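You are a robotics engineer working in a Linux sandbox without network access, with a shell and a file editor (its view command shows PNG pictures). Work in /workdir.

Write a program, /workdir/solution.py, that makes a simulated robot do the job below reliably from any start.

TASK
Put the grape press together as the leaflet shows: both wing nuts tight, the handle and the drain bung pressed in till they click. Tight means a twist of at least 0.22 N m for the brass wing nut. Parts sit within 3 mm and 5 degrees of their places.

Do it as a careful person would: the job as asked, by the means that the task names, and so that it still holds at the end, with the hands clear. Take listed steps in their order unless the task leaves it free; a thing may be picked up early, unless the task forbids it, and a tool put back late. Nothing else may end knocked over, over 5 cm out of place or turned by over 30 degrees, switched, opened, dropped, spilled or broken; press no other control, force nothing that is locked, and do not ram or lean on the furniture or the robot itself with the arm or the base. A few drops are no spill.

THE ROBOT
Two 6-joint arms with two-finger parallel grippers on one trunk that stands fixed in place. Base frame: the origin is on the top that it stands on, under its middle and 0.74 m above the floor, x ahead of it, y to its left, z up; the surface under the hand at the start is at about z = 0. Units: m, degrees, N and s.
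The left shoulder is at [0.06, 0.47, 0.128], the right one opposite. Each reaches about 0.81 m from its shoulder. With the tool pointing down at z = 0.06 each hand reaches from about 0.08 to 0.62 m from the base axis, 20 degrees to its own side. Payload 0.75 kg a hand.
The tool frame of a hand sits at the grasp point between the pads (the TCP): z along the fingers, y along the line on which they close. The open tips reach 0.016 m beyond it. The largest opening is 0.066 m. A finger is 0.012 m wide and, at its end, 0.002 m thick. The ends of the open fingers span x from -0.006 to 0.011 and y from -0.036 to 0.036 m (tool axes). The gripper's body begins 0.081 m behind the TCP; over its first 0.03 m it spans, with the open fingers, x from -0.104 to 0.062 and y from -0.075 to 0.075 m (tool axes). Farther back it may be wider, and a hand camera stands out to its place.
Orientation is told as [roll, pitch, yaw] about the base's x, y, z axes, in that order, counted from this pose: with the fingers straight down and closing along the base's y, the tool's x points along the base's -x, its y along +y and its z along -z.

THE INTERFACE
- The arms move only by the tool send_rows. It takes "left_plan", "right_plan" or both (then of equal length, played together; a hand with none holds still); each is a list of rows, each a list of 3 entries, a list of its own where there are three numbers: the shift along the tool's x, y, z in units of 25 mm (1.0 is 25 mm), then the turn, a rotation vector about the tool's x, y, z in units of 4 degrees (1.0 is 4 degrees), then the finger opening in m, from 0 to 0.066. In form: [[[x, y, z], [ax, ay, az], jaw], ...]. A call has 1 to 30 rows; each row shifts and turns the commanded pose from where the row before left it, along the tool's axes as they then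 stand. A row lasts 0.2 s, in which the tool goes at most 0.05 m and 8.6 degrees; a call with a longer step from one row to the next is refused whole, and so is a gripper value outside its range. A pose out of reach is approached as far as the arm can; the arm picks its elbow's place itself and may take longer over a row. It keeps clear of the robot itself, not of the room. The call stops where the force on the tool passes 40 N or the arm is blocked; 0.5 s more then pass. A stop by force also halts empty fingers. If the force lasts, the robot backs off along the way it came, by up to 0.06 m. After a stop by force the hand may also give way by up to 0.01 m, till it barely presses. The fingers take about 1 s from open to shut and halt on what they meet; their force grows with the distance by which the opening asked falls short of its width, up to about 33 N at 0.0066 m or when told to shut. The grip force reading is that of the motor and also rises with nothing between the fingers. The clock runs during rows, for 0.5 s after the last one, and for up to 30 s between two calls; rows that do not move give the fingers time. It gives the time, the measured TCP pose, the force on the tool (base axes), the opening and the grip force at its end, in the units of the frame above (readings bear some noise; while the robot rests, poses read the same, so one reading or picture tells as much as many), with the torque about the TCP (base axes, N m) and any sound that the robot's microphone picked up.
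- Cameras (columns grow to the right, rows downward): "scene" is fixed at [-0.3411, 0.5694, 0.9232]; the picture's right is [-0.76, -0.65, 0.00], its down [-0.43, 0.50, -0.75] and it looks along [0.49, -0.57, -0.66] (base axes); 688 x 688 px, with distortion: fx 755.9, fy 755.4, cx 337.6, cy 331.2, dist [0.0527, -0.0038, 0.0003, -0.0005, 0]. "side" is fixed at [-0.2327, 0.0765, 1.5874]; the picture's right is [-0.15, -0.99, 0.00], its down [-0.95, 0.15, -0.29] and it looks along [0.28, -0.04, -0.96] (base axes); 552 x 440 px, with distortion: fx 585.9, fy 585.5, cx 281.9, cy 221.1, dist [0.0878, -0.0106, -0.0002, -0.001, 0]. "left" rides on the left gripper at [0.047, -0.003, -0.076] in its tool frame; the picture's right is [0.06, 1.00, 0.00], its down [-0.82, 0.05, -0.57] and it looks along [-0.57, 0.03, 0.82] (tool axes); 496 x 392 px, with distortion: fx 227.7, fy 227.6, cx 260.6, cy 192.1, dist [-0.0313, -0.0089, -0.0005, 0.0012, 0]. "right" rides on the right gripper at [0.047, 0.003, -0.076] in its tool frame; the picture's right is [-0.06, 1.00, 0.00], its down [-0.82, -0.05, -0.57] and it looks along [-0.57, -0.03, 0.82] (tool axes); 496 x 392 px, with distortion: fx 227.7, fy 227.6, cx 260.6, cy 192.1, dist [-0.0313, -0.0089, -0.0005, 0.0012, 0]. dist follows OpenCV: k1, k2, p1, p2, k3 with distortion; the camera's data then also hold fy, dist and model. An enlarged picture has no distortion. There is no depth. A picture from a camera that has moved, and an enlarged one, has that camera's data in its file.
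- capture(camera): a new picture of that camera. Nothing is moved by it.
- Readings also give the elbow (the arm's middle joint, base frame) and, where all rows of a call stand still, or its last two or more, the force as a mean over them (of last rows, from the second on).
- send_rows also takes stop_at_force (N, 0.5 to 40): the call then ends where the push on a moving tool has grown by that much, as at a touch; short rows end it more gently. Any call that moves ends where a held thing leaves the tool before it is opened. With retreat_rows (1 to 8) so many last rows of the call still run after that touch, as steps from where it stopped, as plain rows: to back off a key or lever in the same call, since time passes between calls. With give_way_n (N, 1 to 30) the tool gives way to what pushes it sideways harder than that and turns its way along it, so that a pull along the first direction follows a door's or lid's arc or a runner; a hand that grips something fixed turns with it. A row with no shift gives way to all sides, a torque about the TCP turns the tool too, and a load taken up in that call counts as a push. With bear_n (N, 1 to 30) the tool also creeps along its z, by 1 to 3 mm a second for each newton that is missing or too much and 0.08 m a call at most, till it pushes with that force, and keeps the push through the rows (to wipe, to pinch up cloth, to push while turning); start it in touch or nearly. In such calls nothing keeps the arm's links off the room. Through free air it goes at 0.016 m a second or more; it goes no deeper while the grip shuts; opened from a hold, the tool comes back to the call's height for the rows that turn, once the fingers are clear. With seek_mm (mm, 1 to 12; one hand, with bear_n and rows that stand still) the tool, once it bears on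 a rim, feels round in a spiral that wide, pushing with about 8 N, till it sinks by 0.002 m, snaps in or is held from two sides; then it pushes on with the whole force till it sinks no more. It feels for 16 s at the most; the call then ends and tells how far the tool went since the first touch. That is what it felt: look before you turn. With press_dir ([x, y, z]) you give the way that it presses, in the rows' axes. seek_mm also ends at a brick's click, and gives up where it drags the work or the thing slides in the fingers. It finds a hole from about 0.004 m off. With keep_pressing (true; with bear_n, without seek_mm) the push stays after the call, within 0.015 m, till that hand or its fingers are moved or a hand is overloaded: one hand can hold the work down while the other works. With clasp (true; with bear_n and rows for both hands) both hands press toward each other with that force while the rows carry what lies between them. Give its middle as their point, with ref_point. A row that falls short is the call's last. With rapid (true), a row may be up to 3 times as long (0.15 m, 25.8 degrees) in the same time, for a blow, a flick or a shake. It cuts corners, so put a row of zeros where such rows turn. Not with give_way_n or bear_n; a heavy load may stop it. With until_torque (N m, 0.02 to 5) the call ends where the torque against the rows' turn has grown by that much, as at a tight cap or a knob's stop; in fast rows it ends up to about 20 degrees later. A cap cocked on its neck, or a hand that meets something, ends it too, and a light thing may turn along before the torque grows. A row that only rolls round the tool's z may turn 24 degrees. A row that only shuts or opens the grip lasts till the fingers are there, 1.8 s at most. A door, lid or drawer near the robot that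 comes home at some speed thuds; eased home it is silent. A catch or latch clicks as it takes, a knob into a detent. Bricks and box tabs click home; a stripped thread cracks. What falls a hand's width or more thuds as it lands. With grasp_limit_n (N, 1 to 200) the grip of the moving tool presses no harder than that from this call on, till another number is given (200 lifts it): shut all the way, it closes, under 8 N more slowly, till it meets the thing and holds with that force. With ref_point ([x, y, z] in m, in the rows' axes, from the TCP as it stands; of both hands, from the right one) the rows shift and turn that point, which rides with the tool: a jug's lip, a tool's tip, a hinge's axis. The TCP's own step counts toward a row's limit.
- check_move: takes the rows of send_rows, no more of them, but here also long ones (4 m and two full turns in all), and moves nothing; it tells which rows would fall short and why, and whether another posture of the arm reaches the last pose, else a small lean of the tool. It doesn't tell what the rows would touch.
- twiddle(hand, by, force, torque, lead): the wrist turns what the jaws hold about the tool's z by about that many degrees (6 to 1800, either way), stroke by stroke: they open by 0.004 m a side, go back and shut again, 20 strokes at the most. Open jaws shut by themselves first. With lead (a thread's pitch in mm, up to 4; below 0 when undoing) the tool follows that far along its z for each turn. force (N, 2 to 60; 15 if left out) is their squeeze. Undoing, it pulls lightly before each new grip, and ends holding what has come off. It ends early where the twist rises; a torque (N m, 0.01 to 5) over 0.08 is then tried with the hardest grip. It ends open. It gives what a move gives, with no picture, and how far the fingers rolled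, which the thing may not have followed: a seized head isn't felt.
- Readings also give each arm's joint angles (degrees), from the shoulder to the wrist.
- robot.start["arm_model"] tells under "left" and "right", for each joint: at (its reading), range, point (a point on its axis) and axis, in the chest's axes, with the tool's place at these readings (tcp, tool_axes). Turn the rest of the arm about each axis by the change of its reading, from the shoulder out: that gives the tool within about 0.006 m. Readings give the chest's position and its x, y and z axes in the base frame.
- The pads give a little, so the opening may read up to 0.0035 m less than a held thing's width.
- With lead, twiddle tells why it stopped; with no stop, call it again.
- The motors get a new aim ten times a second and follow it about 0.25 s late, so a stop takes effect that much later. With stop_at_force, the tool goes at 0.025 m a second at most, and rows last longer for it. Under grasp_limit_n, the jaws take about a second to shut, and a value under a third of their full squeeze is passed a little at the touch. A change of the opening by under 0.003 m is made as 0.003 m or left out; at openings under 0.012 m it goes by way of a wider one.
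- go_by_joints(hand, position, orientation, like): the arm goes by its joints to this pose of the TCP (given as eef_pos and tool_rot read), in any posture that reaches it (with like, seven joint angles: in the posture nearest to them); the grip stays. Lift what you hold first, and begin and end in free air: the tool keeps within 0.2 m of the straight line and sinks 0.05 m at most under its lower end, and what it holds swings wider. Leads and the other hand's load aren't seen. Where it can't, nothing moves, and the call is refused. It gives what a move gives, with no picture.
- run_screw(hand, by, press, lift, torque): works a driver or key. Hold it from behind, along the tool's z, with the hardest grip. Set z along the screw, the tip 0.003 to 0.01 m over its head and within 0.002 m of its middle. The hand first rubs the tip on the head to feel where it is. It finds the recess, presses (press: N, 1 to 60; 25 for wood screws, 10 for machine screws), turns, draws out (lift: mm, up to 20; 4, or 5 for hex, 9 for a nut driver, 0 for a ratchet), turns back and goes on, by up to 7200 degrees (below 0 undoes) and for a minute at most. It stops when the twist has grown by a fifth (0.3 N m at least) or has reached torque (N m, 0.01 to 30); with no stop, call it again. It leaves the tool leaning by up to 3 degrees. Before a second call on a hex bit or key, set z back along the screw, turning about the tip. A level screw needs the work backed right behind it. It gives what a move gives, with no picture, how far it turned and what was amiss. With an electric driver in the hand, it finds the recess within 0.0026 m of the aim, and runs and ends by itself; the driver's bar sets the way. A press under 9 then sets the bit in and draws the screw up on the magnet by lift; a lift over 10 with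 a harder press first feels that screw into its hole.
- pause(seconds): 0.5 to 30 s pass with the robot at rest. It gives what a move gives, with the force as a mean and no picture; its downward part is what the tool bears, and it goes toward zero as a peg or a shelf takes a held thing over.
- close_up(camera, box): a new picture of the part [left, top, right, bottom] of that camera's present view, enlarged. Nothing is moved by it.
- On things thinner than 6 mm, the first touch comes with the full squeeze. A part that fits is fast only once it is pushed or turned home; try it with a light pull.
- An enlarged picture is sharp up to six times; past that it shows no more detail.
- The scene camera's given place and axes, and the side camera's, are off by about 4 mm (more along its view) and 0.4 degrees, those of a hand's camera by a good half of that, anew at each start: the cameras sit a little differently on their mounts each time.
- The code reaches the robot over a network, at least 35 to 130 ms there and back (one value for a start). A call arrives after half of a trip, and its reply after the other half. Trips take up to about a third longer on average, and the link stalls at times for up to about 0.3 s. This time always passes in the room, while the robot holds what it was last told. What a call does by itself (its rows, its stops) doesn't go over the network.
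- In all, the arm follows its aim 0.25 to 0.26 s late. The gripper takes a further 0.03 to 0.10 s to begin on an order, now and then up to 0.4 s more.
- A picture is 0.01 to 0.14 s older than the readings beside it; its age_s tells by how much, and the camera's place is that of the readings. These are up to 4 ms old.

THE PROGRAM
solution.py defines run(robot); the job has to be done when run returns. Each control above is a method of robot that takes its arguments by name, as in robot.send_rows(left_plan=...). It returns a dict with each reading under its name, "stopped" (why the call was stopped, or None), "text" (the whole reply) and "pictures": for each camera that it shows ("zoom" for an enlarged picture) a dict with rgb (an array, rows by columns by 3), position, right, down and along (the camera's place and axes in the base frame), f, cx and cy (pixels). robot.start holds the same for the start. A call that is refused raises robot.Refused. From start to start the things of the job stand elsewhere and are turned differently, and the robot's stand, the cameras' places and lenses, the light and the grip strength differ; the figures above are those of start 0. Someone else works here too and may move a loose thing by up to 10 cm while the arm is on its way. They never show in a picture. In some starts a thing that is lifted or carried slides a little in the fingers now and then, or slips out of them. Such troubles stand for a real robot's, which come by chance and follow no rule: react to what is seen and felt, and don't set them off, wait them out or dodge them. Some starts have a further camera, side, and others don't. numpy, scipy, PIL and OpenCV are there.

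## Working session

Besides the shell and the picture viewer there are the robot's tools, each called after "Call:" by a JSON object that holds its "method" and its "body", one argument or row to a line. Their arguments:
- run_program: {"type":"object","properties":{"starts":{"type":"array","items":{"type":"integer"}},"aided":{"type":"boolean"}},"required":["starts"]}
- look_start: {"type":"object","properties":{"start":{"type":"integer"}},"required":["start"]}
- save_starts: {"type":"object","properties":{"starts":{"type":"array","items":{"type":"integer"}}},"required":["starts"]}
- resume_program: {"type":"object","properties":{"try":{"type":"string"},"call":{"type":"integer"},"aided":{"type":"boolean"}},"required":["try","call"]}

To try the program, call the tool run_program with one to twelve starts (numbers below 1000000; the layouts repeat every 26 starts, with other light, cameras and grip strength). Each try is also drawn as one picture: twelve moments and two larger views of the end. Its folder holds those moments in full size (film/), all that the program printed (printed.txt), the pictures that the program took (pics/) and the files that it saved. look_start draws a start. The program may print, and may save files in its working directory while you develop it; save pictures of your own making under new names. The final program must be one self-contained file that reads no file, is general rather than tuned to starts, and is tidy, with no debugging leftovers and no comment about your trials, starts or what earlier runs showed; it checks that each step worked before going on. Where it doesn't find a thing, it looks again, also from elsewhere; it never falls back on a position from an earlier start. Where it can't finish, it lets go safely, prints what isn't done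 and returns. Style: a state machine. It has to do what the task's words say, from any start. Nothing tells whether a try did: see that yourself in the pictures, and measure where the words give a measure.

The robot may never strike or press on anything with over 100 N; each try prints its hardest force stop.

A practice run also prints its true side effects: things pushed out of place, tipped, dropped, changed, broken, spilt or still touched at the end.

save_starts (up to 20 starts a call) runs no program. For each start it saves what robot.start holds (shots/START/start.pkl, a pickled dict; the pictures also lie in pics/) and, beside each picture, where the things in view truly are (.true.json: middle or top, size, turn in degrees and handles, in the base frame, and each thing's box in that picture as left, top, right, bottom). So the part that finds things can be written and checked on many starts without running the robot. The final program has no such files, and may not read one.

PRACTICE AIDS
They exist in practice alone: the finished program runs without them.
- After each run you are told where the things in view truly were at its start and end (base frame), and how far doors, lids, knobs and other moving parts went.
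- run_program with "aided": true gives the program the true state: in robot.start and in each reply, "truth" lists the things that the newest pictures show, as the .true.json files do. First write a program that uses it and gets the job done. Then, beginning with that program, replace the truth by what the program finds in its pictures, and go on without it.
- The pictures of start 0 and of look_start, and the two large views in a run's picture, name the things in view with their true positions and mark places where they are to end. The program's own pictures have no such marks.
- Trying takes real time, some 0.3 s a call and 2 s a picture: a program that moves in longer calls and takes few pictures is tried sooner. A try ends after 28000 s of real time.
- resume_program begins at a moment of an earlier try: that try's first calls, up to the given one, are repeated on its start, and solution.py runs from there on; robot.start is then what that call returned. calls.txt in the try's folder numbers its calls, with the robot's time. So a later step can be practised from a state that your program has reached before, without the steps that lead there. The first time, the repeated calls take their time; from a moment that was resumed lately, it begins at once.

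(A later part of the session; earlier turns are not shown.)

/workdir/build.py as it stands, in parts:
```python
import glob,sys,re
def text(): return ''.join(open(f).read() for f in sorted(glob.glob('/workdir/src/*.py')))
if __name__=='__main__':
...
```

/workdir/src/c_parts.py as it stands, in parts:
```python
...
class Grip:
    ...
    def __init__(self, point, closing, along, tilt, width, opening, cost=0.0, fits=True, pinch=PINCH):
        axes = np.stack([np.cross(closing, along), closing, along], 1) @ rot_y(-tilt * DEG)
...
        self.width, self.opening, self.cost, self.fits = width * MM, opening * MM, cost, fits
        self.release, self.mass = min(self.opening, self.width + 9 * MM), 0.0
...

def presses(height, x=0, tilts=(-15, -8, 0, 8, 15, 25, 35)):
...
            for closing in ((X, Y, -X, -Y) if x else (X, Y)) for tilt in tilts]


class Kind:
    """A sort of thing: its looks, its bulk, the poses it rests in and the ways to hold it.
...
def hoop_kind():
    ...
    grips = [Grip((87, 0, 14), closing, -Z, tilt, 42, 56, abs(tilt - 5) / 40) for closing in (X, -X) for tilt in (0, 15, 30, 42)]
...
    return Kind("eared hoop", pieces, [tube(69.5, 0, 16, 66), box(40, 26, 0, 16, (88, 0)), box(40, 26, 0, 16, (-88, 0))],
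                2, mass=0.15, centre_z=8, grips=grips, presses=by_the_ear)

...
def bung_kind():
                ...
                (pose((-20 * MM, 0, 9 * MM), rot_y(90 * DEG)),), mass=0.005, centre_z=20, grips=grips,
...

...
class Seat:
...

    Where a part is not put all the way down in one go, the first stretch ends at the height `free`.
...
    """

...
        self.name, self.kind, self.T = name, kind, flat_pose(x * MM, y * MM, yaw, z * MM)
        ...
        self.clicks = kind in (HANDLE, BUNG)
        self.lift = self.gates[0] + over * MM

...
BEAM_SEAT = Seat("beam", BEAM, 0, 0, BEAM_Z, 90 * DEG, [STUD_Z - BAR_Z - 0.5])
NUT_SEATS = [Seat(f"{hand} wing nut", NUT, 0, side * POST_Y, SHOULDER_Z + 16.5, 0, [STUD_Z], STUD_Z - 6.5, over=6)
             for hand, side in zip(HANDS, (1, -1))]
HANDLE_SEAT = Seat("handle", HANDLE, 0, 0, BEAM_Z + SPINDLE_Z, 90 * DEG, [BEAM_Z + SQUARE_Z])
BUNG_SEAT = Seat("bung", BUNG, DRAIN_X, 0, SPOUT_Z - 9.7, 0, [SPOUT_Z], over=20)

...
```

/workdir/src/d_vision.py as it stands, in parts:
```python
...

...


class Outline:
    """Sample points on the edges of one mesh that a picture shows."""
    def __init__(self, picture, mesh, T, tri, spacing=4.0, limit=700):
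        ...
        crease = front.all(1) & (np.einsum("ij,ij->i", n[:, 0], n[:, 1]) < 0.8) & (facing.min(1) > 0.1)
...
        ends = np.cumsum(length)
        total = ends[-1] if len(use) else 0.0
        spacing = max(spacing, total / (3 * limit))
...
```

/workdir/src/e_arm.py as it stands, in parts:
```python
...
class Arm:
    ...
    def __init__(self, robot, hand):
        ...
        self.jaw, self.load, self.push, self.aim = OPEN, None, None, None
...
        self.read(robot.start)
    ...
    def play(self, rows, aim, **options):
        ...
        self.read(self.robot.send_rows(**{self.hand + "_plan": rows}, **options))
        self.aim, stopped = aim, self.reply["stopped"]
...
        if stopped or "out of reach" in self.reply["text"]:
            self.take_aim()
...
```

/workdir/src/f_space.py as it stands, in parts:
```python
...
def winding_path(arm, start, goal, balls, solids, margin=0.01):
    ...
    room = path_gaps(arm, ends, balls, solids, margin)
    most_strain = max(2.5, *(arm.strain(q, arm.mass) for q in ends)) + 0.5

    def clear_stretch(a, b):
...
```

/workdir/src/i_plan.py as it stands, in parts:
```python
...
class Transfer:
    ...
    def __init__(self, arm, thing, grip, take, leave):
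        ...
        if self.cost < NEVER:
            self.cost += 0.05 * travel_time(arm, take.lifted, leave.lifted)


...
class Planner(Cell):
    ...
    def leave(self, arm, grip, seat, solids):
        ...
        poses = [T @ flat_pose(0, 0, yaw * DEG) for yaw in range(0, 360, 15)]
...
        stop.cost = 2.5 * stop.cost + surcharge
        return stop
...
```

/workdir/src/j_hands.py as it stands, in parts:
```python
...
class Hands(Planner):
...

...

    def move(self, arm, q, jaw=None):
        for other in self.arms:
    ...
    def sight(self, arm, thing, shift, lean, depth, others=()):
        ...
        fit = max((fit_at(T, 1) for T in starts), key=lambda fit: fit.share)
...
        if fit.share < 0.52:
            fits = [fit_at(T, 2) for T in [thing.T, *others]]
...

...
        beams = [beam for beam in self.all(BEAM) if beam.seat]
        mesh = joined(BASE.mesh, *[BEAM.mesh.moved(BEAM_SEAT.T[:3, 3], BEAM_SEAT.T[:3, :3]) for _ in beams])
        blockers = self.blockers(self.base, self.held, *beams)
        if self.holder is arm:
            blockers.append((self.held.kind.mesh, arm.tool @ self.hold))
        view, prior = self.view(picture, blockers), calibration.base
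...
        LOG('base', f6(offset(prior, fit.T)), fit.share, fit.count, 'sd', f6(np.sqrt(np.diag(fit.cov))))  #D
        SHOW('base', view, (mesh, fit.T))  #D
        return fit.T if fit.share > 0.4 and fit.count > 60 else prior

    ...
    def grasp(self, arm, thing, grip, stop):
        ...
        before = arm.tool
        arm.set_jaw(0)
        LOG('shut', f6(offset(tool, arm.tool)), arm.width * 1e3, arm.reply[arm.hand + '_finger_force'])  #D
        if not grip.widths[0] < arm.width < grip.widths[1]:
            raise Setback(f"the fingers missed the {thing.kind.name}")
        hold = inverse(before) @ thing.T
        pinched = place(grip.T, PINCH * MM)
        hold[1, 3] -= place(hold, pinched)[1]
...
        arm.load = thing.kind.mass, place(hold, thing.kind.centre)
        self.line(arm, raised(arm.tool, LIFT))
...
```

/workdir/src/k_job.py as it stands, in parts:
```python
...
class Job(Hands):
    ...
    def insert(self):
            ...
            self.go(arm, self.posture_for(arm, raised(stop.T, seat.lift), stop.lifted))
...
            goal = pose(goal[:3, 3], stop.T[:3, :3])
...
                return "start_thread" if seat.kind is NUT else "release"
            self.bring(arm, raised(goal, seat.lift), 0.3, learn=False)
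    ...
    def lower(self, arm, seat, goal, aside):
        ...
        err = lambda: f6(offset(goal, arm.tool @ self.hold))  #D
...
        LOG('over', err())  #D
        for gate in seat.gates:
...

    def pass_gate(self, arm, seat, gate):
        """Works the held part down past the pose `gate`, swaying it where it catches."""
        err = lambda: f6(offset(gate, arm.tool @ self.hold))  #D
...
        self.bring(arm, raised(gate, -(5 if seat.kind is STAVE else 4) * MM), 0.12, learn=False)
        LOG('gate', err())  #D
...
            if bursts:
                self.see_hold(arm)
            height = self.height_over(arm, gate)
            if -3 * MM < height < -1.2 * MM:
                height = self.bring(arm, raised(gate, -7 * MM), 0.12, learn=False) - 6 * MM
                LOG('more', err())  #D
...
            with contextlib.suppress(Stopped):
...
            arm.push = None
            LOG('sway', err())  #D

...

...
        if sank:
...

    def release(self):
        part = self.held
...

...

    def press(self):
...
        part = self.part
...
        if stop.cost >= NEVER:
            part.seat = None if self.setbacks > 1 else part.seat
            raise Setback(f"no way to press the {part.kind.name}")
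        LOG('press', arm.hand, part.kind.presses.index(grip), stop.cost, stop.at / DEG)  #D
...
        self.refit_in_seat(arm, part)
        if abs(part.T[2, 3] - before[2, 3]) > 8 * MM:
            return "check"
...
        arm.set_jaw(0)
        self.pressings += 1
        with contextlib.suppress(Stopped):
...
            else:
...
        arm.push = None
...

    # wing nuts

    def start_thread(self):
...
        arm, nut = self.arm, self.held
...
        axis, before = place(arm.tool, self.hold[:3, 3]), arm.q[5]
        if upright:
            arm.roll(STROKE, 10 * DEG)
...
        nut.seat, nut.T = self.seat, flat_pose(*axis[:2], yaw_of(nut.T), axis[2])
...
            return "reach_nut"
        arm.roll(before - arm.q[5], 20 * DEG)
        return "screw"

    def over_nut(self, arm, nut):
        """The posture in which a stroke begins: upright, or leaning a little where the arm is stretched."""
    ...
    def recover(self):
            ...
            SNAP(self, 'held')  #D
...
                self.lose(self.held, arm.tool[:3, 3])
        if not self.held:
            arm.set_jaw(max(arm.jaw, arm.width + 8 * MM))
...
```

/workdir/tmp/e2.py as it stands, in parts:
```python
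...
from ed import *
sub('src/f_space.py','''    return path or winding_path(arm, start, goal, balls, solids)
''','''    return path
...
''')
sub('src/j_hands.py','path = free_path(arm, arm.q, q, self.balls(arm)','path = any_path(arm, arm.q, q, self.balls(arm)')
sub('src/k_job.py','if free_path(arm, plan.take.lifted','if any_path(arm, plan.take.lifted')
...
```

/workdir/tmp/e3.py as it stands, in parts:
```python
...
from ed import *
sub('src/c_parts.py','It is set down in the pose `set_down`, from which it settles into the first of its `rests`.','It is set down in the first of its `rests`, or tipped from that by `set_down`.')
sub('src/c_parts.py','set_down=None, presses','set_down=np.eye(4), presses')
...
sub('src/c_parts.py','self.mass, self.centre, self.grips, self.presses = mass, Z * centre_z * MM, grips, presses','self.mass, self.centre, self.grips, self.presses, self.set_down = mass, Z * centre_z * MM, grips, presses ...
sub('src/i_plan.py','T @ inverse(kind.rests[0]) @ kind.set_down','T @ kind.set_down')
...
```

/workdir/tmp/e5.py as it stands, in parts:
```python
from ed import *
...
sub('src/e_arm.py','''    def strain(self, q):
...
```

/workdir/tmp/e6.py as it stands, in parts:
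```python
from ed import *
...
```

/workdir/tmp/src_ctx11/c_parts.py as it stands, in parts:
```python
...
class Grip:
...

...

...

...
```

```bash
cd /workdir && cat > tmp/e4.py <<'EOF'
import sys; sys.path.insert(0,'/workdir')
from ed import *
sub('src/d_vision.py','''        use = np.flatnonzero((border | crease | (mesh.rim & (facing[:, 0] > 0.15)))
                             & (np.minimum(a[:, 2], b[:, 2]) > 0.01))
        length = np.minimum(np.linalg.norm(picture.pixels(a[use]) - picture.pixels(b[use]), axis=1), 1500)
''','''        in_front = np.maximum(a[:, 2], b[:, 2]) > NEAREST
        a, b = (u + (v - u) * np.maximum(NEAREST - u[:, 2:], 0) / np.maximum(v[:, 2:] - u[:, 2:], 1e-6) for u, v in ((a, b), (b, a)))
        from_uv, to_uv = picture.pixels(a), picture.pixels(b)
        in_frame = np.all((np.maximum(from_uv, to_uv) > 0) & (np.minimum(from_uv, to_uv) < picture.size), axis=1)
        use = np.flatnonzero((border | crease | (mesh.rim & (facing[:, 0] > 0.15))) & in_front & in_frame)
        length = np.minimum(np.linalg.norm(from_uv[use] - to_uv[use], axis=1), 1200)
''')
sub('src/d_vision.py','class Outline:','NEAREST = 0.03      # edges are cut off at this depth\n\n\nclass Outline:')

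# parts
between('src/c_parts.py','def presses(height','class Kind','''def presses(height, x=0, tilts=(-15, -8, 0, 8, 15, 25, 35)):
    """Ways to set the shut fingertips on a part's top; leaning, they touch it with one corner."""
    return [Grip((x, 0, height), closing, -Z, tilt, 0, 0, abs(tilt) / 30, pinch=TIP + X * 5 * np.sign(tilt))
            for closing in ((X, Y, -X, -Y) if x else (X, Y)) for tilt in tilts]


''')
sub('src/c_parts.py','''        self.T = pose(np.asarray(point) * MM, axes) @ pose(-pinch * MM)
''','''        self.T, self.pinch = pose(np.asarray(point) * MM, axes) @ pose(-pinch * MM), pinch * MM
''')
sub('src/c_parts.py','''presses=presses(16, 107, (-45, -35, 30, 38, 46)))''','''presses=by_the_ear)''')
sub('src/c_parts.py','''    return Kind("eared hoop"''','''    by_the_ear = [Grip((101, 0, 11), -Y * np.sign(tilt), -Z, tilt, 26, 40, abs(tilt) / 60) for tilt in (28, 38, 48, 58, -45, -55, -65)]
    return Kind("eared hoop"''')
sub('src/c_parts.py','''                presses=presses(32))''','''                presses=presses(32, tilts=(-35, -25, -12, 0, 12, 25)))''')
sub('src/c_parts.py','''    def __init__(self, name, kind, x, y, z, yaw, gates, free=None):''','''    def __init__(self, name, kind, x, y, z, yaw, gates, free=None, over=8):''')
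sub('src/c_parts.py','self.gates[0] + (5 if kind is NUT else 8) * MM','self.gates[0] + over * MM')
sub('src/c_parts.py','[STUD_Z], STUD_Z - 6.5)','[STUD_Z], STUD_Z - 6.5, over=6)')
sub('src/c_parts.py','SPOUT_Z - 9.7, 0, [SPOUT_Z])','SPOUT_Z - 9.7, 0, [SPOUT_Z], over=20)')
sub('src/c_parts.py','''the first stretch ends at the height `free`.
''','''the first stretch ends at the height `free`.
    It is brought to a halt `over` the first of those heights.
''')

between('src/j_hands.py','    def see_press(self','        LOG(\'base\'','''    def see_press(self, arm, spot=None):
        """The base's pose as this arm finds it, all over or closely around a spot; the beam shows it too, once it is on."""
        picture, calibration = arm.photo() if spot is None else self.close_photo(arm, spot[None], 0.03), self.calibration
        beams = [beam for beam in self.all(BEAM) if beam.seat]
        mesh = joined(BASE.mesh, *[BEAM.mesh.moved(BEAM_SEAT.T[:3, 3], BEAM_SEAT.T[:3, :3]) for _ in beams])
        blockers = self.blockers(self.base, self.held, *beams)
        if self.holder is arm:
            blockers.append((self.held.kind.mesh, arm.tool @ self.hold))
        view, prior = self.view(picture, blockers), calibration.base
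        fit = find_pose(mesh, prior, calibration.doubt(arm, picture.reading) + spread(0.8, 0.15), [view], 2, 300)
''')
sub('src/j_hands.py','if fit.share > 0.4 and fit.count > 80 else prior','if fit.share > 0.4 and fit.count > 60 else prior')
sub('src/j_hands.py','''        if kind is NUT:
            others = [spun(thing.T, thing.centre, angle * DEG) for angle in range(20, 180, 20)]
''','''        if kind is NUT or kind is BUNG and thing.seat is None:
            others = [spun(thing.T, thing.centre, angle * DEG) for angle in range(20, 180 if kind is NUT else 360, 20)]
''')
sub('src/j_hands.py','''    def move(self, arm, q''','''    def open_to_look(self, arm):
        """Opens shut fingers, which hide what is under them, as far as there is room."""
        if arm.jaw < 0.02:
            arm.set_jaw(next((jaw for jaw in (0.04, 0.03) if self.room_for_jaw(arm, jaw) > 3 * MM), 0.02))

    def move(self, arm, q''')

# job
sub('src/k_job.py','''            goal = self.see_press(arm) @ in_base
            goal = pose(goal[:3, 3], stop.T[:3, :3])
            if self.lower(arm, seat, goal, np.r_[aside, 0] * MM):
''','''            goal = self.see_press(arm, stop.T[:3, 3] if seat.kind in (NUT, BUNG) else None) @ in_base
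            goal = pose(goal[:3, 3], stop.T[:3, :3])
            if (self.plug if seat is BUNG_SEAT else self.lower)(arm, seat, goal, np.r_[aside, 0] * MM):
''')
sub('src/k_job.py','''        arm.settle(raised(shifted(goal, aside), seat.gates[0] + 3 * MM) @ inverse(self.hold), points, 0.6 * MM)
''','''        arm.settle(raised(shifted(goal, aside), seat.gates[0] + 3 * MM) @ inverse(self.hold), points, 0.6 * MM,
                   *((5, 0.15) if seat.kind is NUT else ()))
''')
between('src/k_job.py','    def pass_gate(self','    def release(self','''    def pass_gate(self, arm, seat, gate):
        """Works the held part down past the pose `gate`, swaying it where it catches."""
        err = lambda: f6(offset(gate, arm.tool @ self.hold))  #D
        bursts, force, sway = {STAVE: (0, 0, 0), NUT: (1, 2, 2.5 * MM)}.get(seat.kind, (3, 3, 4.5 * MM))
        self.bring(arm, raised(gate, -(5 if seat.kind is STAVE else 4) * MM), 0.12, learn=False)
        LOG('gate', err())  #D
        for burst in range(bursts + 1):
            if bursts:
                self.see_hold(arm)
            height = self.height_over(arm, gate)
            if -3 * MM < height < -1.2 * MM:
                height = self.bring(arm, raised(gate, -7 * MM), 0.12, learn=False) - 6 * MM
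                LOG('more', err())  #D
            if height < -3 * MM or burst == bursts:
                beside = norm(offset(gate, arm.tool @ self.hold)[:2])
                return height < -3 * MM and (seat.kind is not NUT or beside < 4 * MM)
            arm.push = -UP * force, self.hold[:3, 3]
            with contextlib.suppress(Stopped):
                arm.sway_to(raised(gate, -1 * MM) @ inverse(self.hold), self.hold[:3, 3], sway, sway / 0.17 * bool(seat.kind.turns))
            arm.push = None
            LOG('sway', err())  #D

    def plug(self, arm, seat, goal, aside):
        """Feels for the spout's top beside the drain, then tries the drain; tells whether the bung sank into it."""
        rim, points = raised(goal, seat.gates[0]), place(self.hold, BUNG.balls[:, :3])

        def touch(T):
            self.bring(arm, raised(T, 5 * MM), 0.25)
            arm.settle(raised(T, 4 * MM) @ inverse(self.hold), points, 0.5 * MM, 4, 0.25)
            LOG('over', f6(offset(T, arm.tool @ self.hold)))  #D
            self.bring(arm, raised(T, -7 * MM), 0.1, learn=False)
            LOG('touch', f6(offset(T, arm.tool @ self.hold)))  #D
            return (arm.tool @ self.hold - T)[2, 3]
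        beside = shifted(rim, self.base.T[:3, :3] @ (-9 * MM, 7 * MM * arm.side, 0))
        top = touch(beside)
        self.bring(arm, raised(beside, 5 * MM), 0.25, learn=False)
        ray = rim[:3, 3] - arm.camera(arm.reading)[:3, 3]
        sank = touch(shifted(rim, aside + ray / ray[2] * top)) < -1.5 * MM
        SNAP(self, 'plug')  #D
        if sank:
            self.lean_on(arm, 6)
        return sank

    def lean_on(self, arm, force):
        """Lets the hand bear down from where it is, till its next move."""
        arm.push = -UP * force, PINCH * MM
        arm.follow([arm.q, arm.q], learn=False)
        arm.push = None

''')
between('src/k_job.py','    def press(self','    # wing nuts','''    def way_to_press(self, part):
        """The arm, the grip and the stop with which to press a part home where it stands highest."""
        home, solids, ways = self.seated_pose(part), self.solids(part), []
        for arm, grip in itertools.product(self.arms, part.kind.presses):
            point = place(grip.T, grip.pinch)
            rises = [(T, (place(part.T @ inverse(home) @ T, point) - place(T, point))[2]) for T in part.kind.alike(home)]
            most = max(rise for _, rise in rises)
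            poses = [T for T, rise in rises if rise > most - 1.5 * MM]
            surcharge = grip.cost + self.attempts[self.seat, arm, grip]
            ways.append((arm, grip, best_stop(arm, grip, poses, max(0.0, most) + LIFT, solids, grip.opening, surcharge, 0.01)))
        return min(ways, key=lambda way: way[2].cost)

    def press(self):
        """Presses the part down with the shut fingertips, or with a grip on it."""
        part = self.part
        arm, grip, stop = self.way_to_press(part)
        if stop.cost >= NEVER:
            part.seat = None if self.setbacks > 1 else part.seat
            raise Setback(f"no way to press the {part.kind.name}")
        LOG('press', arm.hand, part.kind.presses.index(grip), stop.cost, stop.at / DEG)  #D
        self.attempts[self.seat, arm, grip] += 0.3
        arm.clicked, before = self.arm.clicked, part.T
        self.move(arm, stop.lifted, grip.opening)
        self.open_to_look(arm)
        self.refit_in_seat(arm, part)
        if abs(part.T[2, 3] - before[2, 3]) > 8 * MM:
            return "check"
        arm.set_jaw(grip.opening)
        home = stop.T @ grip.T
        tool = shifted(home, place(part.T @ inverse(self.seated_pose(part)) @ home, grip.pinch) - place(home, grip.pinch))
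        self.line(arm, raised(tool, 5 * MM))
        arm.settle(raised(tool, 0 if grip.width else 4 * MM), grip.pinch[None])
        arm.set_jaw(0)
        self.pressings += 1
        with contextlib.suppress(Stopped):
            if self.seat.clicks:
                self.press_to_click(arm, tool, grip.pinch)
            else:
                self.push_down(arm, tool, (tool - home)[2, 3] + 4 * MM)
        arm.push = None
        if grip.width:
            arm.follow([arm.q, arm.q], learn=False, relax=False)
            arm.set_jaw(grip.opening)
        self.line(arm, raised(tool, LIFT), learn=False)
        self.open_to_look(arm)
        return "check"

    def push_down(self, arm, tool, depth):
        """Lowers the tool step by step for as long as the part under it gives way."""
        for down in np.linspace(0, depth, 2 + int(depth / 0.01))[1:]:
            self.line(arm, raised(tool, -down), 0.15, learn=False)
            LOG('push', down * 1e3, f6(offset(raised(tool, -down), arm.tool)), 'w', arm.width * 1e3)  #D
            if (arm.tool - tool)[2, 3] + down > 9 * MM:
                break

    def press_to_click(self, arm, tool, tip):
        self.line(arm, raised(tool, -1 * MM), 0.12, learn=False)
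        q = arm.solve(tool, arm.q)
        for force in (range(6, 34, 3), (9, 18, 27, 36), (10, 25, 44))[min(self.pressings - 1, 2)]:
            arm.push = -UP * force, tip
            arm.track(np.array([q, q]), learn=False, relax=False, sinking=True)
            LOG(force, (place(arm.tool, tip) - place(tool, tip)) * 1e3, arm.force)  #D
            if arm.clicked:
                break

''')
between('src/k_job.py','    def start_thread(self','    def over_nut(self','''    def start_thread(self):
        """Gives the nut on its stud a first half turn, unless the hand leans too much for that, and lets it go."""
        arm, nut = self.arm, self.held
        upright = arm.tool[2, 2] < -math.cos(7 * DEG)
        self.lean_on(arm, 2)
        axis, before = place(arm.tool, self.hold[:3, 3]), arm.q[5]
        if upright:
            arm.roll(STROKE, 10 * DEG)
        self.let_go(arm, 0.054, 0 if upright else NUT_BACK_OFF)
        nut.seat, nut.T = self.seat, flat_pose(*axis[:2], yaw_of(nut.T), axis[2])
        if not upright:
            return "reach_nut"
        arm.roll(before - arm.q[5], 20 * DEG)
        return "screw"

''')
sub('src/k_job.py','''            arm.set_jaw(0)
            before = arm.q[5]
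''','''            arm.set_jaw(0)
            if heights[-1] > self.seat.slide - 1.2 * MM:
                self.lean_on(arm, 2)
            before = arm.q[5]
''')
sub('src/i_plan.py','''        stop = best_stop(arm, grip, poses, seat.lift, solids, grip.release, 0.0, NUT_BACK_OFF, STROKE + 12 * DEG)
''','''        roll = STROKE + 12 * DEG if grip.T[2, 2] < -math.cos(7 * DEG) else 0.0
        stop = best_stop(arm, grip, poses, seat.lift, solids, grip.release, 0.0, NUT_BACK_OFF, roll)
''')
sub('src/e_arm.py','''        self.clicked, self.adrift, self.daring = False, True, 13 * DEG''','''        self.clicked, self.dropped, self.adrift, self.daring = False, False, True, 13 * DEG''')
sub('src/e_arm.py','''        self.aim, stopped = aim, self.reply["stopped"]
''','''        self.aim, stopped = aim, self.reply["stopped"]
        self.dropped |= "left the" in (stopped or "")
''')
sub('src/k_job.py','''            if arm.width < 2 * MM:
                self.lose(self.held, arm.tool[:3, 3])
''','''            if arm.width < 2 * MM or arm.dropped:
                self.lose(self.held, arm.tool[:3, 3])
''')
sub('src/j_hands.py','''        self.held, self.hold, self.holder = thing, hold, arm
''','''        self.held, self.hold, self.holder, arm.dropped = thing, hold, arm, False
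''')
EOF
python3 tmp/e4.py && python3 build.py; grep -h "left the" runs/044*/log.txt | cut -c1-200 | head -3; grep -B3 -A12 -m1 "left the" runs/044_start64/log.txt | cut -c1-170
```

```text
324 605 !! send_rows stopped in row 6 (left hand): the held thing left the tool; cmd=meas [] [133.1, 88.7] 
325 606 SETBACK take stave 11 stopped in row 6 (left hand): the held thing left the tool;  ['grasp', 'line', 'follow']
402 733 !! send_rows stopped in row 4 (left hand): the held thing left the tool; cmd=meas [] [69.0, 88.6] 
70 168 refit beam [1.2 -3.3 -0.3|-0.2 0.3 -0.2] 0.70 654
72 172 at [-1.8 1.0 -0.8|0.0 0.2 -0.0] q [-46.68  19.26  99.6  -16.97  46.19  46.46]
75 176 shut [0.0 0.4 -0.3|0.0 -0.0 -0.0] 33.50 33.50
76 179 !! send_rows stopped in row 7 (left hand): the held thing left the tool; cmd=meas [] [96.8, 88.0] 
77 180 SETBACK take stave 1 stopped in row 7 (left hand): the held thing left the tool;  ['grasp', 'line', 'follow']
80 180 snap held left [0.36 0.09 0.1 ] w 9.70
82 183 hold beam [-1.8 -0.3 2.6|-0.1 -8.2 -0.4] 0.26 172 w 9.70
82 183 hold beam [-15.2 1.9 24.0|-1.5 -30.5 -0.1] 0.29 314 w 9.70
82 183 hold beam [16.4 -0.3 -12.0|-0.3 17.1 -0.0] 0.25 83 w 9.70
82 183 hold beam [-23.8 -0.3 13.6|0.6 -35.9 0.7] 0.24 299 w 9.70
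82 183 hold beam [22.4 1.8 -7.5|-2.1 22.6 0.9] 0.29 81 w 9.70
82 183 hold beam [-34.7 -0.3 3.6|0.1 -48.4 1.1] 0.22 331 w 9.70
82 183 hold beam [30.1 0.7 -13.1|-1.5 30.5 0.3] 0.31 71 w 9.70
82 183 hold beam [-42.4 0.1 -5.0|-0.3 -59.5 0.3] 0.25 284 w 9.70
82 183 hold beam [29.7 -0.6 -54.5|0.5 79.4 -0.0] 0.20 146 w 9.70
82 183 hold beam [-50.6 -1.6 -11.5|0.9 -64.0 0.7] 0.26 263 w 9.70
```

```bash
cd /workdir && cat > tmp/p3.py <<'EOF'
from dev import *
import core,time
def chk(arm,a,b,balls,S):
    if free_path(arm,a,b,balls,S): return ''
    return ' (wind)' if winding_path(arm,a,b,balls,S) else ' NOPATH'
for s in [int(a) for a in sys.argv[1:]] or range(24):
    c=found_cell(s); t=time.time(); out=[]; c.lost=[]; n=0
    for a in c.arms: a.reading=c.home(a)-a.offsets
    while c.open_seats() and n<30:
        t0=time.time(); n+=1
        try: c.choose()
        except Setback as e:
            out.append('FAIL '+str(e))
            if c.plan: th=c.plan.thing; th.seat=c.seat; th.T=c.base.T@c.seat.T
            c.finished.append(c.seat); continue
        p=c.plan; th=p.thing; arm=p.arm
        note=chk(arm,c.home(arm),p.take.back,hand_balls(p.grip.opening),c.solids())
        arm.load=(th.kind.mass,np.zeros(3)); note+=chk(arm,p.take.lifted,p.leave.lifted,carried_balls(th.kind,inverse(p.grip.T),p.grip.width),c.solids(th)); arm.load=None
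        th.T=p.rest if p.rest is not None else raised(p.leave.T,-c.seat.slide); th.seat=c.seat if p.rest is None else None
        if p.rest is not None: out.append('[relay %s %s%d %.1f (%.2f,%.2f)%s %.0fs]'%(th.kind.name,arm.hand[0],th.kind.grips.index(p.grip),p.cost,*p.leave.T[:2,3],note,time.time()-t0))
        else:
            c.finished.append(c.seat)
            if th.kind in (HOOP,TOP,HANDLE,BUNG):
                T0=th.T; w=[]
                for T in ([raised(T0,0.045)@pose(R=rot_y(k*5*DEG)) for k in (1,-1)] if th.kind is HOOP else [raised(T0,0.006)]):
                    th.T=T; a,g,st=c.way_to_press(th); w.append('%s%d:%.1f'%(a.hand[0],th.kind.presses.index(g),min(99,st.cost)))
                th.T=T0; note+=' P('+','.join(w)+')'
            if c.seat.kind is not STAVE or p.cost>3.5 or note: out.append('%s %s%d %.1f%s'%(c.seat.name[:4],arm.hand[0],th.kind.grips.index(p.grip),p.cost,note))
    print(s,'y0 %.2f %.0fs'%(c.base.T[1,3],time.time()-t),' | '.join(out),flush=True)
EOF
(./py tmp/p3.py 0 2 4 6 8 10 12 14 16 18 20 22 > tmp/p3a.txt 2>&1 &) ; timeout 560 ./py tmp/p3.py 1 3 5 7 9 11 13 15 17 19 21 23 > tmp/p3b.txt 2>&1; cat tmp/p3a.txt tmp/p3b.txt
```

```text
0 y0 -0.11 51s [relay beam l3 0.4 (0.37,0.39) 3s] | stav l4 4.1 | eare l3 4.6 P(r0:0.7,l0:0.7) | top  r3 1.6 P(r8:1.9) | foll r2 0.2 | [relay beam l2 0.2 (0.20,0.00) 7s] | beam r9 0.7 | left r3 2.6 | righ r0 1.5 | [relay handle l17 0.2 (0.22,0.09) 3s] | hand r3 1.2 P(r9:0.0) | bung r5 2.9 P(r3:0.2)
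2 y0 -0.10 46s eare l3 4.3 P(r0:0.7,l0:0.7) | top  r4 1.7 P(r8:1.9) | foll r2 0.2 | [relay beam l4 1.0 (0.10,-0.06) 2s] | beam r10 0.8 | [relay wing nut r11 2.3 (0.10,-0.18) 3s] | left r3 2.5 | righ r0 0.2 | [relay handle l18 0.9 (0.10,0.06) 3s] | hand r4 1.7 P(r9:0.0) | bung r0 1.4 P(r3:0.2)
4 y0 0.00 51s eare l4 2.5 P(r0:0.7,l0:0.7) | top  r3 1.8 P(l8:1.9) | foll r3 1.2 | beam l12 4.1 | [relay wing nut r0 0.9 (0.10,-0.06) 2s] | left l0 0.8 | righ r0 0.1 | [relay handle l5 0.2 (0.10,0.18) 2s] | hand l3 1.9 P(l12:0.9) | [relay bung r6 1.7 (0.08,-0.18) 8s] | bung r2 1.2 P(l3:0.2)
6 y0 -0.16 48s [relay stave l2 0.2 (0.22,0.00) 2s] | [relay stave l2 0.2 (0.13,-0.03) 2s] | eare r5 3.6 P(l0:0.7,r0:0.7) | top  r0 1.6 P(r8:1.9) | foll r2 0.3 | [relay beam l9 0.5 (0.19,-0.03) 1s] | beam r8 0.3 | left r6 5.3 | righ r0 0.2 | [relay handle l17 0.4 (0.28,0.03) 3s] | hand r2 0.9 P(r2:0.0) | bung r1 0.7 P(r3:0.2)
8 y0 -0.10 42s eare l3 4.3 P(r0:0.7,l0:0.7) | top  r3 1.6 P(r8:1.9) | foll r2 0.2 | [relay beam l2 0.1 (0.15,0.00) 4s] | beam r10 0.9 | left r3 3.3 | righ r0 0.1 | [relay handle l17 2.9 (0.10,-0.12) 3s] | hand r1 0.8 P(r9:0.0) | [relay bung r11 0.8 (0.33,-0.55) 3s] | bung r1 0.3 P(r3:0.2)
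10 y0 -0.10 46s stav r3 2.4 (wind) | eare l3 4.3 P(r0:0.7,l0:0.7) | top  r3 1.7 P(r8:1.9) | foll r2 0.4 | [relay beam l7 0.9 (0.12,0.00) 5s] | beam r10 0.8 | left r3 3.3 | righ r0 0.1 | [relay handle l17 0.5 (0.31,0.12) 3s] | hand r4 2.9 P(r9:0.1) | bung r0 1.5 P(r3:0.2)
12 y0 -0.10 36s [relay beam l4 0.6 (0.10,-0.03) 2s] | stav l5 5.1 | stav l4 3.7 | eare l3 4.4 P(r0:0.7,l0:0.7) | top  r3 1.7 P(r8:1.9) | foll r2 0.2 | beam r10 0.8 | [relay wing nut r11 1.5 (0.10,-0.15) 1s] | left r3 2.5 | righ r0 0.1 | [relay handle l10 0.7 (0.13,-0.00) 2s] | hand r1 0.7 P(r9:0.0) | bung r0 0.2 P(r3:0.2)
14 y0 0.00 37s [relay beam l4 0.6 (0.49,0.33) 1s] | eare l4 2.5 P(r0:0.7,l0:0.7) | top  r4 1.8 P(l8:1.9) | foll r3 1.2 | beam l12 3.6 | [relay wing nut r10 1.2 (0.10,-0.06) 2s] | left l0 0.1 | righ r0 0.2 | [relay handle l18 0.6 (0.34,0.48) 3s] | hand l3 2.1 P(l12:0.8) | bung r2 1.7 P(r3:0.2)
16 y0 0.10 49s stav l5 4.0 | eare l4 2.4 P(r0:0.7,l0:0.7) | top  l2 2.9 P(l8:1.9) | [relay follower r2 0.2 (0.13,-0.03) 2s] | foll l2 0.2 | beam l10 0.8 | [relay wing nut r0 1.2 (0.13,0.00) 1s] | left l0 0.1 | righ r6 3.1 | [relay handle l10 1.0 (0.43,0.54) 2s] | hand l1 0.7 P(l9:0.1) | bung r1 1.4 (wind) P(l3:0.2)
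18 y0 -0.01 75s [relay beam l2 0.1 (0.22,0.30) 3s] | eare l4 2.6 P(r0:0.7,l0:0.7) | top  r3 1.6 P(l8:1.9) | foll r3 1.1 | beam l12 4.2 | [relay wing nut r0 0.3 (0.13,0.00) 3s] | left l0 0.1 | righ r0 0.2 | [relay handle l17 0.2 (0.43,0.12) 4s] | hand l3 1.6 P(r12:0.8) | bung r2 0.9 NOPATH P(l3:0.2)
20 y0 0.10 43s stav r5 4.5 | stav r4 5.6 | eare l4 2.5 P(r0:0.7,l0:0.7) | top  r2 3.5 P(l8:1.9) | [relay follower r2 0.2 (0.18,-0.01) 7s] | foll l2 0.1 | beam l6 1.6 | left l0 1.5 | righ l5 4.4 | [relay handle l14 0.4 (0.52,0.48) 2s] | hand l1 0.7 P(l9:0.0) | bung r2 2.2 P(l3:0.2)
1 y0 0.00 42s eare l4 2.5 P(r0:0.7,l0:0.7) | top  r3 1.8 P(r8:1.9) | foll r3 1.3 | [relay beam l2 0.0 (0.52,0.45) 1s] | beam l12 4.1 | [relay wing nut r16 2.7 (0.10,-0.06) 3s] | left l2 1.2 | righ r0 0.3 | [relay handle l9 0.1 (0.37,0.51) 2s] | hand l3 1.7 P(l12:0.9) | bung r0 0.7 P(l3:0.2)
3 y0 -0.10 40s [relay beam r2 0.2 (0.37,-0.51) 2s] | stav l4 3.6 | eare l3 5.9 P(r0:0.7,l0:0.7) | top  r3 1.6 P(r8:1.9) | foll r2 0.2 | beam r9 0.8 | left r3 2.6 | righ r0 0.1 | [relay handle l17 0.3 (0.25,0.06) 3s] | hand r3 1.6 P(r9:0.0) | bung r2 1.7 P(r3:0.2)
5 y0 -0.10 55s stav r3 0.4 (wind) | eare l3 4.2 P(r0:0.7,l0:0.7) | top  r0 1.6 P(r8:1.9) | foll r2 0.2 | [relay beam l2 0.1 (0.12,0.00) 7s] | beam r9 0.8 | left r3 2.5 | righ r0 0.3 | [relay handle l10 0.9 (0.46,0.00) 3s] | hand r4 1.9 P(r9:0.0) | [relay bung r6 1.6 (0.33,-0.55) 5s] | bung r1 0.3 P(r3:0.2)
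7 y0 -0.05 43s eare l2 3.8 P(r0:0.7,l0:0.7) | top  r3 1.6 P(r8:1.9) | foll r2 0.2 | [relay beam l1 0.3 (0.12,0.00) 6s] | beam r11 1.4 | left r4 4.2 | righ r0 0.2 | [relay handle l9 0.5 (0.13,0.03) 3s] | hand r0 1.1 P(r7:0.5) | bung r1 0.7 P(r3:0.2)
9 y0 0.10 50s [relay beam l2 0.0 (0.49,0.51) 1s] | stav r4 5.5 | eare l0 2.5 P(r0:0.7,l0:0.7) | top  r2 3.5 P(l8:1.9) | [relay follower r4 0.9 (0.10,0.15) 3s] | foll l2 0.1 | beam l9 0.7 | [relay wing nut r11 1.1 (0.13,0.00) 3s] | left l0 0.1 | righ r6 3.2 | [relay handle l17 0.5 (0.43,0.54) 2s] | hand l1 0.8 P(l9:0.0) | [relay bung r10 0.5 (0.12,-0.02) 6s] | bung r0 1.6 P(l3:0.2)
11 y0 0.00 82s [relay beam l2 0.1 (0.34,0.48) 1s] | eare l4 2.5 P(r0:0.7,l0:0.7) | top  r0 1.7 P(l8:1.9) | foll r3 1.2 | [relay beam l0 0.7 (0.12,-0.01) 7s] | [relay beam r7 0.2 (0.34,-0.24) 1s] | beam r12 4.0 | [relay wing nut r0 0.7 (0.13,0.00) 2s] | left l0 0.5 | righ r0 0.2 | [relay handle l9 0.1 (0.52,0.42) 2s] | hand l3 1.4 P(l12:0.9) | bung r1 2.9 NOPATH P(r3:0.2)
13 y0 -0.05 34s [relay beam l10 1.5 (0.10,0.00) 2s] | eare l2 3.4 P(r0:0.7,l0:0.7) | top  r0 1.8 P(r8:1.9) | foll r2 0.2 | beam r11 2.5 | [relay wing nut r16 2.1 (0.10,-0.03) 2s] | left l2 2.1 | FAIL no wing nut was found | [relay handle l9 0.3 (0.10,0.12) 3s] | hand r2 2.3 P(r7:0.5) | bung r5 3.1 P(r3:0.2)
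15 y0 -0.05 51s [relay beam l3 0.3 (0.52,0.33) 3s] | eare l2 3.4 P(r0:0.7,l0:0.7) | top  r3 1.6 P(r8:1.9) | foll r2 0.2 | [relay beam l3 0.4 (0.12,0.00) 7s] | beam r11 1.5 | left r4 4.6 | righ r0 0.4 | [relay handle l9 0.1 (0.34,0.15) 5s] | hand l4 3.3 P(r7:0.5) | bung r5 3.1 P(r3:0.2)
17 y0 -0.00 41s eare l4 2.5 P(r0:0.7,l0:0.7) | top  r3 1.6 P(l8:1.9) | foll r3 1.1 | beam l12 5.1 | left l2 4.2 | righ r0 0.1 | [relay handle l17 0.6 (0.10,0.03) 4s] | hand l4 2.1 P(l12:0.9) | bung r2 0.9 P(l3:0.2)
19 y0 0.10 49s eare l0 2.5 P(r0:0.7,l0:0.7) | top  r2 3.3 P(l8:1.9) | [relay follower r4 0.8 (0.10,0.15) 3s] | foll l2 0.1 | beam l9 0.8 | [relay wing nut r8 1.4 (0.13,0.00) 2s] | left l0 0.1 | righ r6 3.8 | [relay handle l9 0.1 (0.46,0.54) 2s] | hand l1 0.7 P(l9:0.0) | [relay bung r7 1.2 (0.12,0.01) 6s] | bung r2 1.4 P(l3:0.2)
21 y0 0.11 60s [relay beam l8 0.2 (0.52,0.45) 1s] | eare l0 2.5 P(r0:0.7,l0:0.7) | top  l2 2.2 P(l8:1.9) | [relay follower r2 0.2 (0.15,0.03) 8s] | foll l2 0.1 | beam l9 0.7 | [relay wing nut r7 1.8 (0.13,0.00) (wind) 8s] | left l0 0.1 | FAIL no wing nut was found | [relay handle l18 4.6 (0.49,0.51) 4s] | hand l1 0.7 P(l9:0.0) | bung l2 0.6 P(l3:0.2)
```

```bash
cd /workdir && tail -2 tmp/p3a.txt tmp/p3b.txt 2>/dev/null | cut -c1-400 | grep -E "^(22|23)"; cat tmp/p3a.txt tmp/p3b.txt | grep -E "^(22|23) "; grep -n -A6 "def travel_time" src/*.py; cat > tmp/t3.py <<'EOF'
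from dev import *
for s in (11,18):
    c=found_cell(s); c.lost=[]
    for seat in SEATS[:-1]:
        t=c.loose(seat.kind)[0]; t.seat=seat; t.T=c.base.T@seat.T; c.finished.append(seat)
    c.choose(); p=c.plan; arm=p.arm
    print(s,p.thing.centre,BUNG.grips.index(p.grip),p.cost,p.take.back/DEG,p.take.lifted/DEG,p.leave.lifted/DEG)
    b=carried_balls(BUNG,inverse(p.grip.T),p.grip.width); S=c.solids(p.thing)
    print(path_gaps(arm,[p.take.back,p.take.lifted,p.leave.lifted],b,S)*1e3, free_path(arm,c.home(arm),p.take.back,hand_balls(.034),c.solids()) is None, free_path(arm,p.take.lifted,p.leave.lifted,b,S) is None)
    for (a,g),tk,lv in zip(c.ways(BUNG),c.takes(p.thing),c.leaves(BUNG_SEAT,S)):
        if lv.cost<20: print(a.hand,BUNG.grips.index(g),'%.1f %.1f'%(min(99,tk.cost),lv.cost),lv.at/DEG)
EOF
./py tmp/t3.py
```

```text
22 y0 0.10 50s [relay beam l2 0.1 (0.49,0.54) 1s] | stav r4 5.9 | eare l0 2.5 P(r0:0.7,l0:0.7) | top  r2 3.5 P(l8:1.9) | [relay follower r2 0.2 (0.13,-0.03) 1s] | foll l2 0.2 | beam l9 0.8 | [relay wing nut r0 0.9 (0.13,0.00) 1s] | left l0 0.1 | righ r6 3.1 | [relay handle l5 0.1 (0.46,0.42) 2s] | hand l1 0.7 P(l9:0.0) | [relay bung r7 0.4 (0.12,0.01) 9s] | bung r0 0.7 P(l3:0.2)
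src/g_find.py:182:def travel_time(arm, a, b):
src/g_find.py-183-    d = offset(arm.forward(a), arm.forward(b))
src/g_find.py-184-    return max(norm(d[:3]) / 0.16, np.abs(a - b).max() / (37 * DEG))
11 [ 0.24 -0.09  0.01] 1 2.9134419102845683 [ 40.84   9.32 136.15 -89.92 -41.59  46.  ] [ 45.99  11.07 132.17 -88.32 -38.55  49.38] [  84.56   13.98  110.91  -46.09   32.47 -106.31]
[24.62 12.57 20.  ] False True
left 0 99.0 1.4 [-81.41  14.9  121.36  86.65  15.43  77.48]
left 1 99.0 0.7 [-80.26  15.05 116.47  46.45  17.65 118.18]
left 3 99.0 0.0 [-78.69  16.83 108.75  21.07  27.43 -35.79]
left 4 99.0 0.7 [-79.99  15.22 115.25  43.9   18.24 -58.96]
left 5 99.0 1.4 [-81.63  14.99 122.24 -79.84 -16.63  64.07]
right 0 99.0 1.6 [ 80.87  14.78 121.55 -88.04  14.16 -77.42]
right 1 2.7 0.0 [ 84.56  17.43 112.61 -52.65  29.11 -98.68]
right 2 99.0 0.3 [  65.96   16.71  126.79  -53.09  -25.33 -144.5 ]
right 3 99.0 0.0 [ 84.58  21.68 100.86 -35.26  44.44  76.72]
right 4 99.0 0.0 [ 84.12  17.52 111.54 -51.18  29.44  79.32]
right 5 99.0 1.6 [ 81.08  14.87 122.44  77.34 -15.42 -62.89]
18 [ 0.04 -0.28  0.01] 2 0.9297915761724944 [128.87  -2.13 137.06 -26.52  72.17 146.54] [124.9   -3.76 140.34 -28.78  69.42 144.76] [ 83.45  11.42 126.87  62.71 -22.44 133.79]
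[30.   28.06 20.  ] False True
left 0 99.0 0.1 [-86.71  18.01 116.28  74.04  28.66  76.74]
left 1 99.0 0.0 [-84.81  17.86 112.01  52.39  29.14  99.05]
left 3 99.0 0.0 [-82.17  19.13 105.15  31.15  34.77 -58.73]
left 4 99.0 0.0 [-87.66  21.67 104.77  49.91  42.24 -91.46]
left 5 99.0 0.2 [ -87.08   18.15  117.04   81.38   29.59 -110.36]
right 0 0.0 0.9 [ 87.28  17.53 117.08 106.31 -30.35 104.95]
right 1 0.0 0.7 [  80.6    14.63  117.26  -47.96   17.78 -116.1 ]
right 2 0.1 0.3 [ 83.45  16.25 127.76  51.86 -25.54 145.65]
right 3 99.0 0.0 [ 85.04  21.5  101.26 -35.71  45.29  78.96]
right 4 99.0 0.6 [ 80.33  14.8  116.05 -45.38  18.34  61.  ]
right 5 0.2 0.8 [ 87.67  17.69 117.82  99.45 -31.36 -68.45]
```

```bash
cd /workdir && cat > tmp/e5.py <<'EOF'
import sys; sys.path.insert(0,'/workdir')
from ed import *
sub('src/f_space.py','''    most_strain = max(2.5, *(arm.strain(q, arm.mass) for q in ends)) + 0.5
''','''    most_strain = max(2.5, *(arm.strain(q, arm.mass) for q in ends)) + (6 if start[4] * goal[4] < 0 else 0.5)
''')
sub('src/i_plan.py','''            self.cost += 0.05 * travel_time(arm, take.lifted, leave.lifted)
''','''            self.cost += 0.05 * travel_time(arm, take.lifted, leave.lifted) + 0.8 * (min(take.at[4], leave.at[4]) < 0)
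''')
EOF
python3 tmp/e5.py && python3 build.py && (./py tmp/p3.py 11 | rev | cut -c1-150 | rev &) ; ./py tmp/p3.py 18 | rev | cut -c1-150 | rev; sleep 15; cat > x_set.py <<'EOF'

def run(robot): drive(robot,[BEAM_SEAT]+NUT_SEATS+[HANDLE_SEAT,BUNG_SEAT],2500)
EOF
python3 build.py x_all.py; ls tmp/*.py | wc -l; grep -l "find_things\|Survey(" tmp/*.py | xargs ls -t | head -3
```

```text
51
tmp/f2.py
tmp/f1.py
tmp/l1.pybash: rev: command not found
bash: rev: command not found
bash: rev: command not found
bash: rev: command not found
Traceback (most recent call last):
  File "/workdir/tmp/p3.py", line 11, in <module>
    try: c.choose()
         ~~~~~~~~^^
  File "/workdir/core.py", line 2185, in choose
    self.plan, _ = self.relay(thing, self.leaves(seat, self.solids(thing)), self.spots(thing, 0.025), 8)
                   ~~~~~~~~~~^^^^^^^^^^^^^^^^^^^^^^^^^^^^^^^^^^^^^^^^^^^^^^^^^^^^^^^^^^^^^^^^^^^^^^^^^^^
  File "/workdir/core.py", line 1840, in relay
    ends = [self.transfer(thing, stops, [Stop(0, lifted=stop.lifted) for stop in stops]) for stops in (takes, leaves)]
            ~~~~~~~~~~~~~^^^^^^^^^^^^^^^^^^^^^^^^^^^^^^^^^^^^^^^^^^^^^^^^^^^^^^^^^^^^^^^
  File "/workdir/core.py", line 1813, in transfer
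    return cheapest(Transfer(arm, thing, grip, take, leave)
  File "/workdir/core.py", line 1767, in cheapest
    return min(options, key=lambda option: option.cost)
  File "/workdir/core.py", line 1813, in <genexpr>
    return cheapest(Transfer(arm, thing, grip, take, leave)
                    ~~~~~~~~^^^^^^^^^^^^^^^^^^^^^^^^^^^^^^^
  File "/workdir/core.py", line 1758, in __init__
    self.cost += 0.05 * travel_time(arm, take.lifted, leave.lifted) + 0.8 * (min(take.at[4], leave.at[4]) < 0)
                                                                                             ~~~~~~~~^^^
TypeError: 'NoneType' object is not subscriptable
Traceback (most recent call last):
  File "/workdir/tmp/p3.py", line 11, in <module>
    try: c.choose()
         ~~~~~~~~^^
  File "/workdir/core.py", line 2185, in choose
    self.plan, _ = self.relay(thing, self.leaves(seat, self.solids(thing)), self.spots(thing, 0.025), 8)
                   ~~~~~~~~~~^^^^^^^^^^^^^^^^^^^^^^^^^^^^^^^^^^^^^^^^^^^^^^^^^^^^^^^^^^^^^^^^^^^^^^^^^^^
  File "/workdir/core.py", line 1840, in relay
    ends = [self.transfer(thing, stops, [Stop(0, lifted=stop.lifted) for stop in stops]) for stops in (takes, leaves)]
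            ~~~~~~~~~~~~~^^^^^^^^^^^^^^^^^^^^^^^^^^^^^^^^^^^^^^^^^^^^^^^^^^^^^^^^^^^^^^^
  File "/workdir/core.py", line 1813, in transfer
    return cheapest(Transfer(arm, thing, grip, take, leave)
  File "/workdir/core.py", line 1767, in cheapest
    return min(options, key=lambda option: option.cost)
  File "/workdir/core.py", line 1813, in <genexpr>
    return cheapest(Transfer(arm, thing, grip, take, leave)
                    ~~~~~~~~^^^^^^^^^^^^^^^^^^^^^^^^^^^^^^^
  File "/workdir/core.py", line 1758, in __init__
    self.cost += 0.05 * travel_time(arm, take.lifted, leave.lifted) + 0.8 * (min(take.at[4], leave.at[4]) < 0)
                                                                                             ~~~~~~~~^^^
TypeError: 'NoneType' object is not subscriptable
```

```bash
cd /workdir && sed -i 's/min(take.at\[4\], leave.at\[4\])/min(take.lifted[4], leave.lifted[4])/' src/i_plan.py && python3 build.py && (./py tmp/p3.py 11 > tmp/o1.txt &) ; ./py tmp/p3.py 18 | grep -o "hand l.*"; sleep 5; grep -o "hand l.*" tmp/o1.txt; cat > tmp/f3.py <<'EOF'
from dev import *
import core,time
for run in sys.argv[1:]:
    c,pics=run_cell(run); old=list(c.things); c.pictures=pics; c.lost=[]; sc=[]
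    core.LOG=lambda *a: sc.append('%s %.2f'%(a[1][:4],a[2]))
    c.find_things(); d=[]
    for t in c.things:
        if t.kind is STAVE: continue
        e=min([norm(o.centre-t.centre) for o in old if o.kind is t.kind] or [9])
        if e>0.004: d.append('%s %.0f'%(t.kind.name,e*1e3))
    print(run,len(pics),' '.join(sc[3:]),'DIFF',d,'LOST',[t.kind.name for t,_ in c.lost],flush=True)
EOF
(timeout 400 ./py tmp/f3.py 043_start0 043_start4 043_start13 043_start21 043_start8 043_start10 > tmp/o2.txt 2>&1 &); timeout 400 ./py tmp/f3.py 044_start52 044_start53 044_start57 044_start58 044_start61 044_start64; sleep 10; cat tmp/o2.txt
```

```text
hand l3 1.6 P(r12:0.8) | bung r1 1.2 P(l3:0.2)
044_start52 22 beam 0.68 foll 0.70 eare 0.51 top  0.66 crad 0.68 hand 0.66 bloc 0.84 wing 0.56 wing 0.42 bung 0.69 DIFF ['wing nut 5'] LOST []
044_start53 21 beam 0.75 foll 0.78 eare 0.58 top  0.66 crad 0.65 hand 0.70 bloc 0.84 wing 0.68 wing 0.56 bung 0.69 DIFF [] LOST []
044_start57 22 beam 0.71 foll 0.71 eare 0.59 top  0.69 crad 0.44 hand 0.63 bloc 0.87 wing 0.60 wing 0.54 bung 0.67 DIFF [] LOST []
044_start58 20 beam 0.75 foll 0.58 eare 0.58 top  0.63 crad 0.44 hand 0.60 bloc 0.78 wing 0.47 wing 0.43 bung 0.70 DIFF [] LOST []
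044_start61 21 beam 0.77 foll 0.69 eare 0.43 top  0.68 crad 0.74 hand 0.68 bloc 0.77 wing 0.68 wing 0.64 bung 0.71 DIFF [] LOST []
044_start64 22 beam 0.73 foll 0.55 eare 0.51 top  0.68 crad 0.63 hand 0.66 bloc 0.79 wing 0.55 wing 0.51 bung 0.67 DIFF [] LOST []
043_start0 22 beam 0.64 foll 0.73 eare 0.47 top  0.67 crad 0.62 hand 0.60 bloc 0.86 wing 0.63 wing 0.62 bung 0.70 DIFF [] LOST []
043_start4 21 beam 0.70 foll 0.75 eare 0.61 top  0.64 crad 0.65 hand 0.68 bloc 0.80 wing 0.68 wing 0.60 bung 0.69 DIFF [] LOST []
043_start13 21 beam 0.72 foll 0.76 eare 0.55 top  0.64 crad 0.62 hand 0.63 bloc 0.85 wing 0.51 wing 0.35 bung 0.63 DIFF ['wing nut 219'] LOST []
043_start21 22 beam 0.75 foll 0.76 eare 0.55 top  0.65 crad 0.70 hand 0.65 bloc 0.79 wing 0.39 wing 0.34 bung 0.76 DIFF ['wing nut 238'] LOST []
043_start8 22 beam 0.72 foll 0.75 eare 0.61 top  0.70 crad 0.53 hand 0.52 bloc 0.90 wing 0.53 wing 0.52 bung 0.74 DIFF [] LOST []
043_start10 22 beam 0.72 foll 0.76 eare 0.64 top  0.70 crad 0.61 hand 0.71 bloc 0.88 wing 0.63 wing 0.57 bung 0.73 DIFF [] LOST []
```

```bash
cd /workdir && cat > x_set.py <<'EOF'

def run(robot): drive(robot,[BEAM_SEAT,NUT_SEATS[0],BUNG_SEAT],1100)
EOF
python3 build.py x_set.py
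```

```text
(no output)
```

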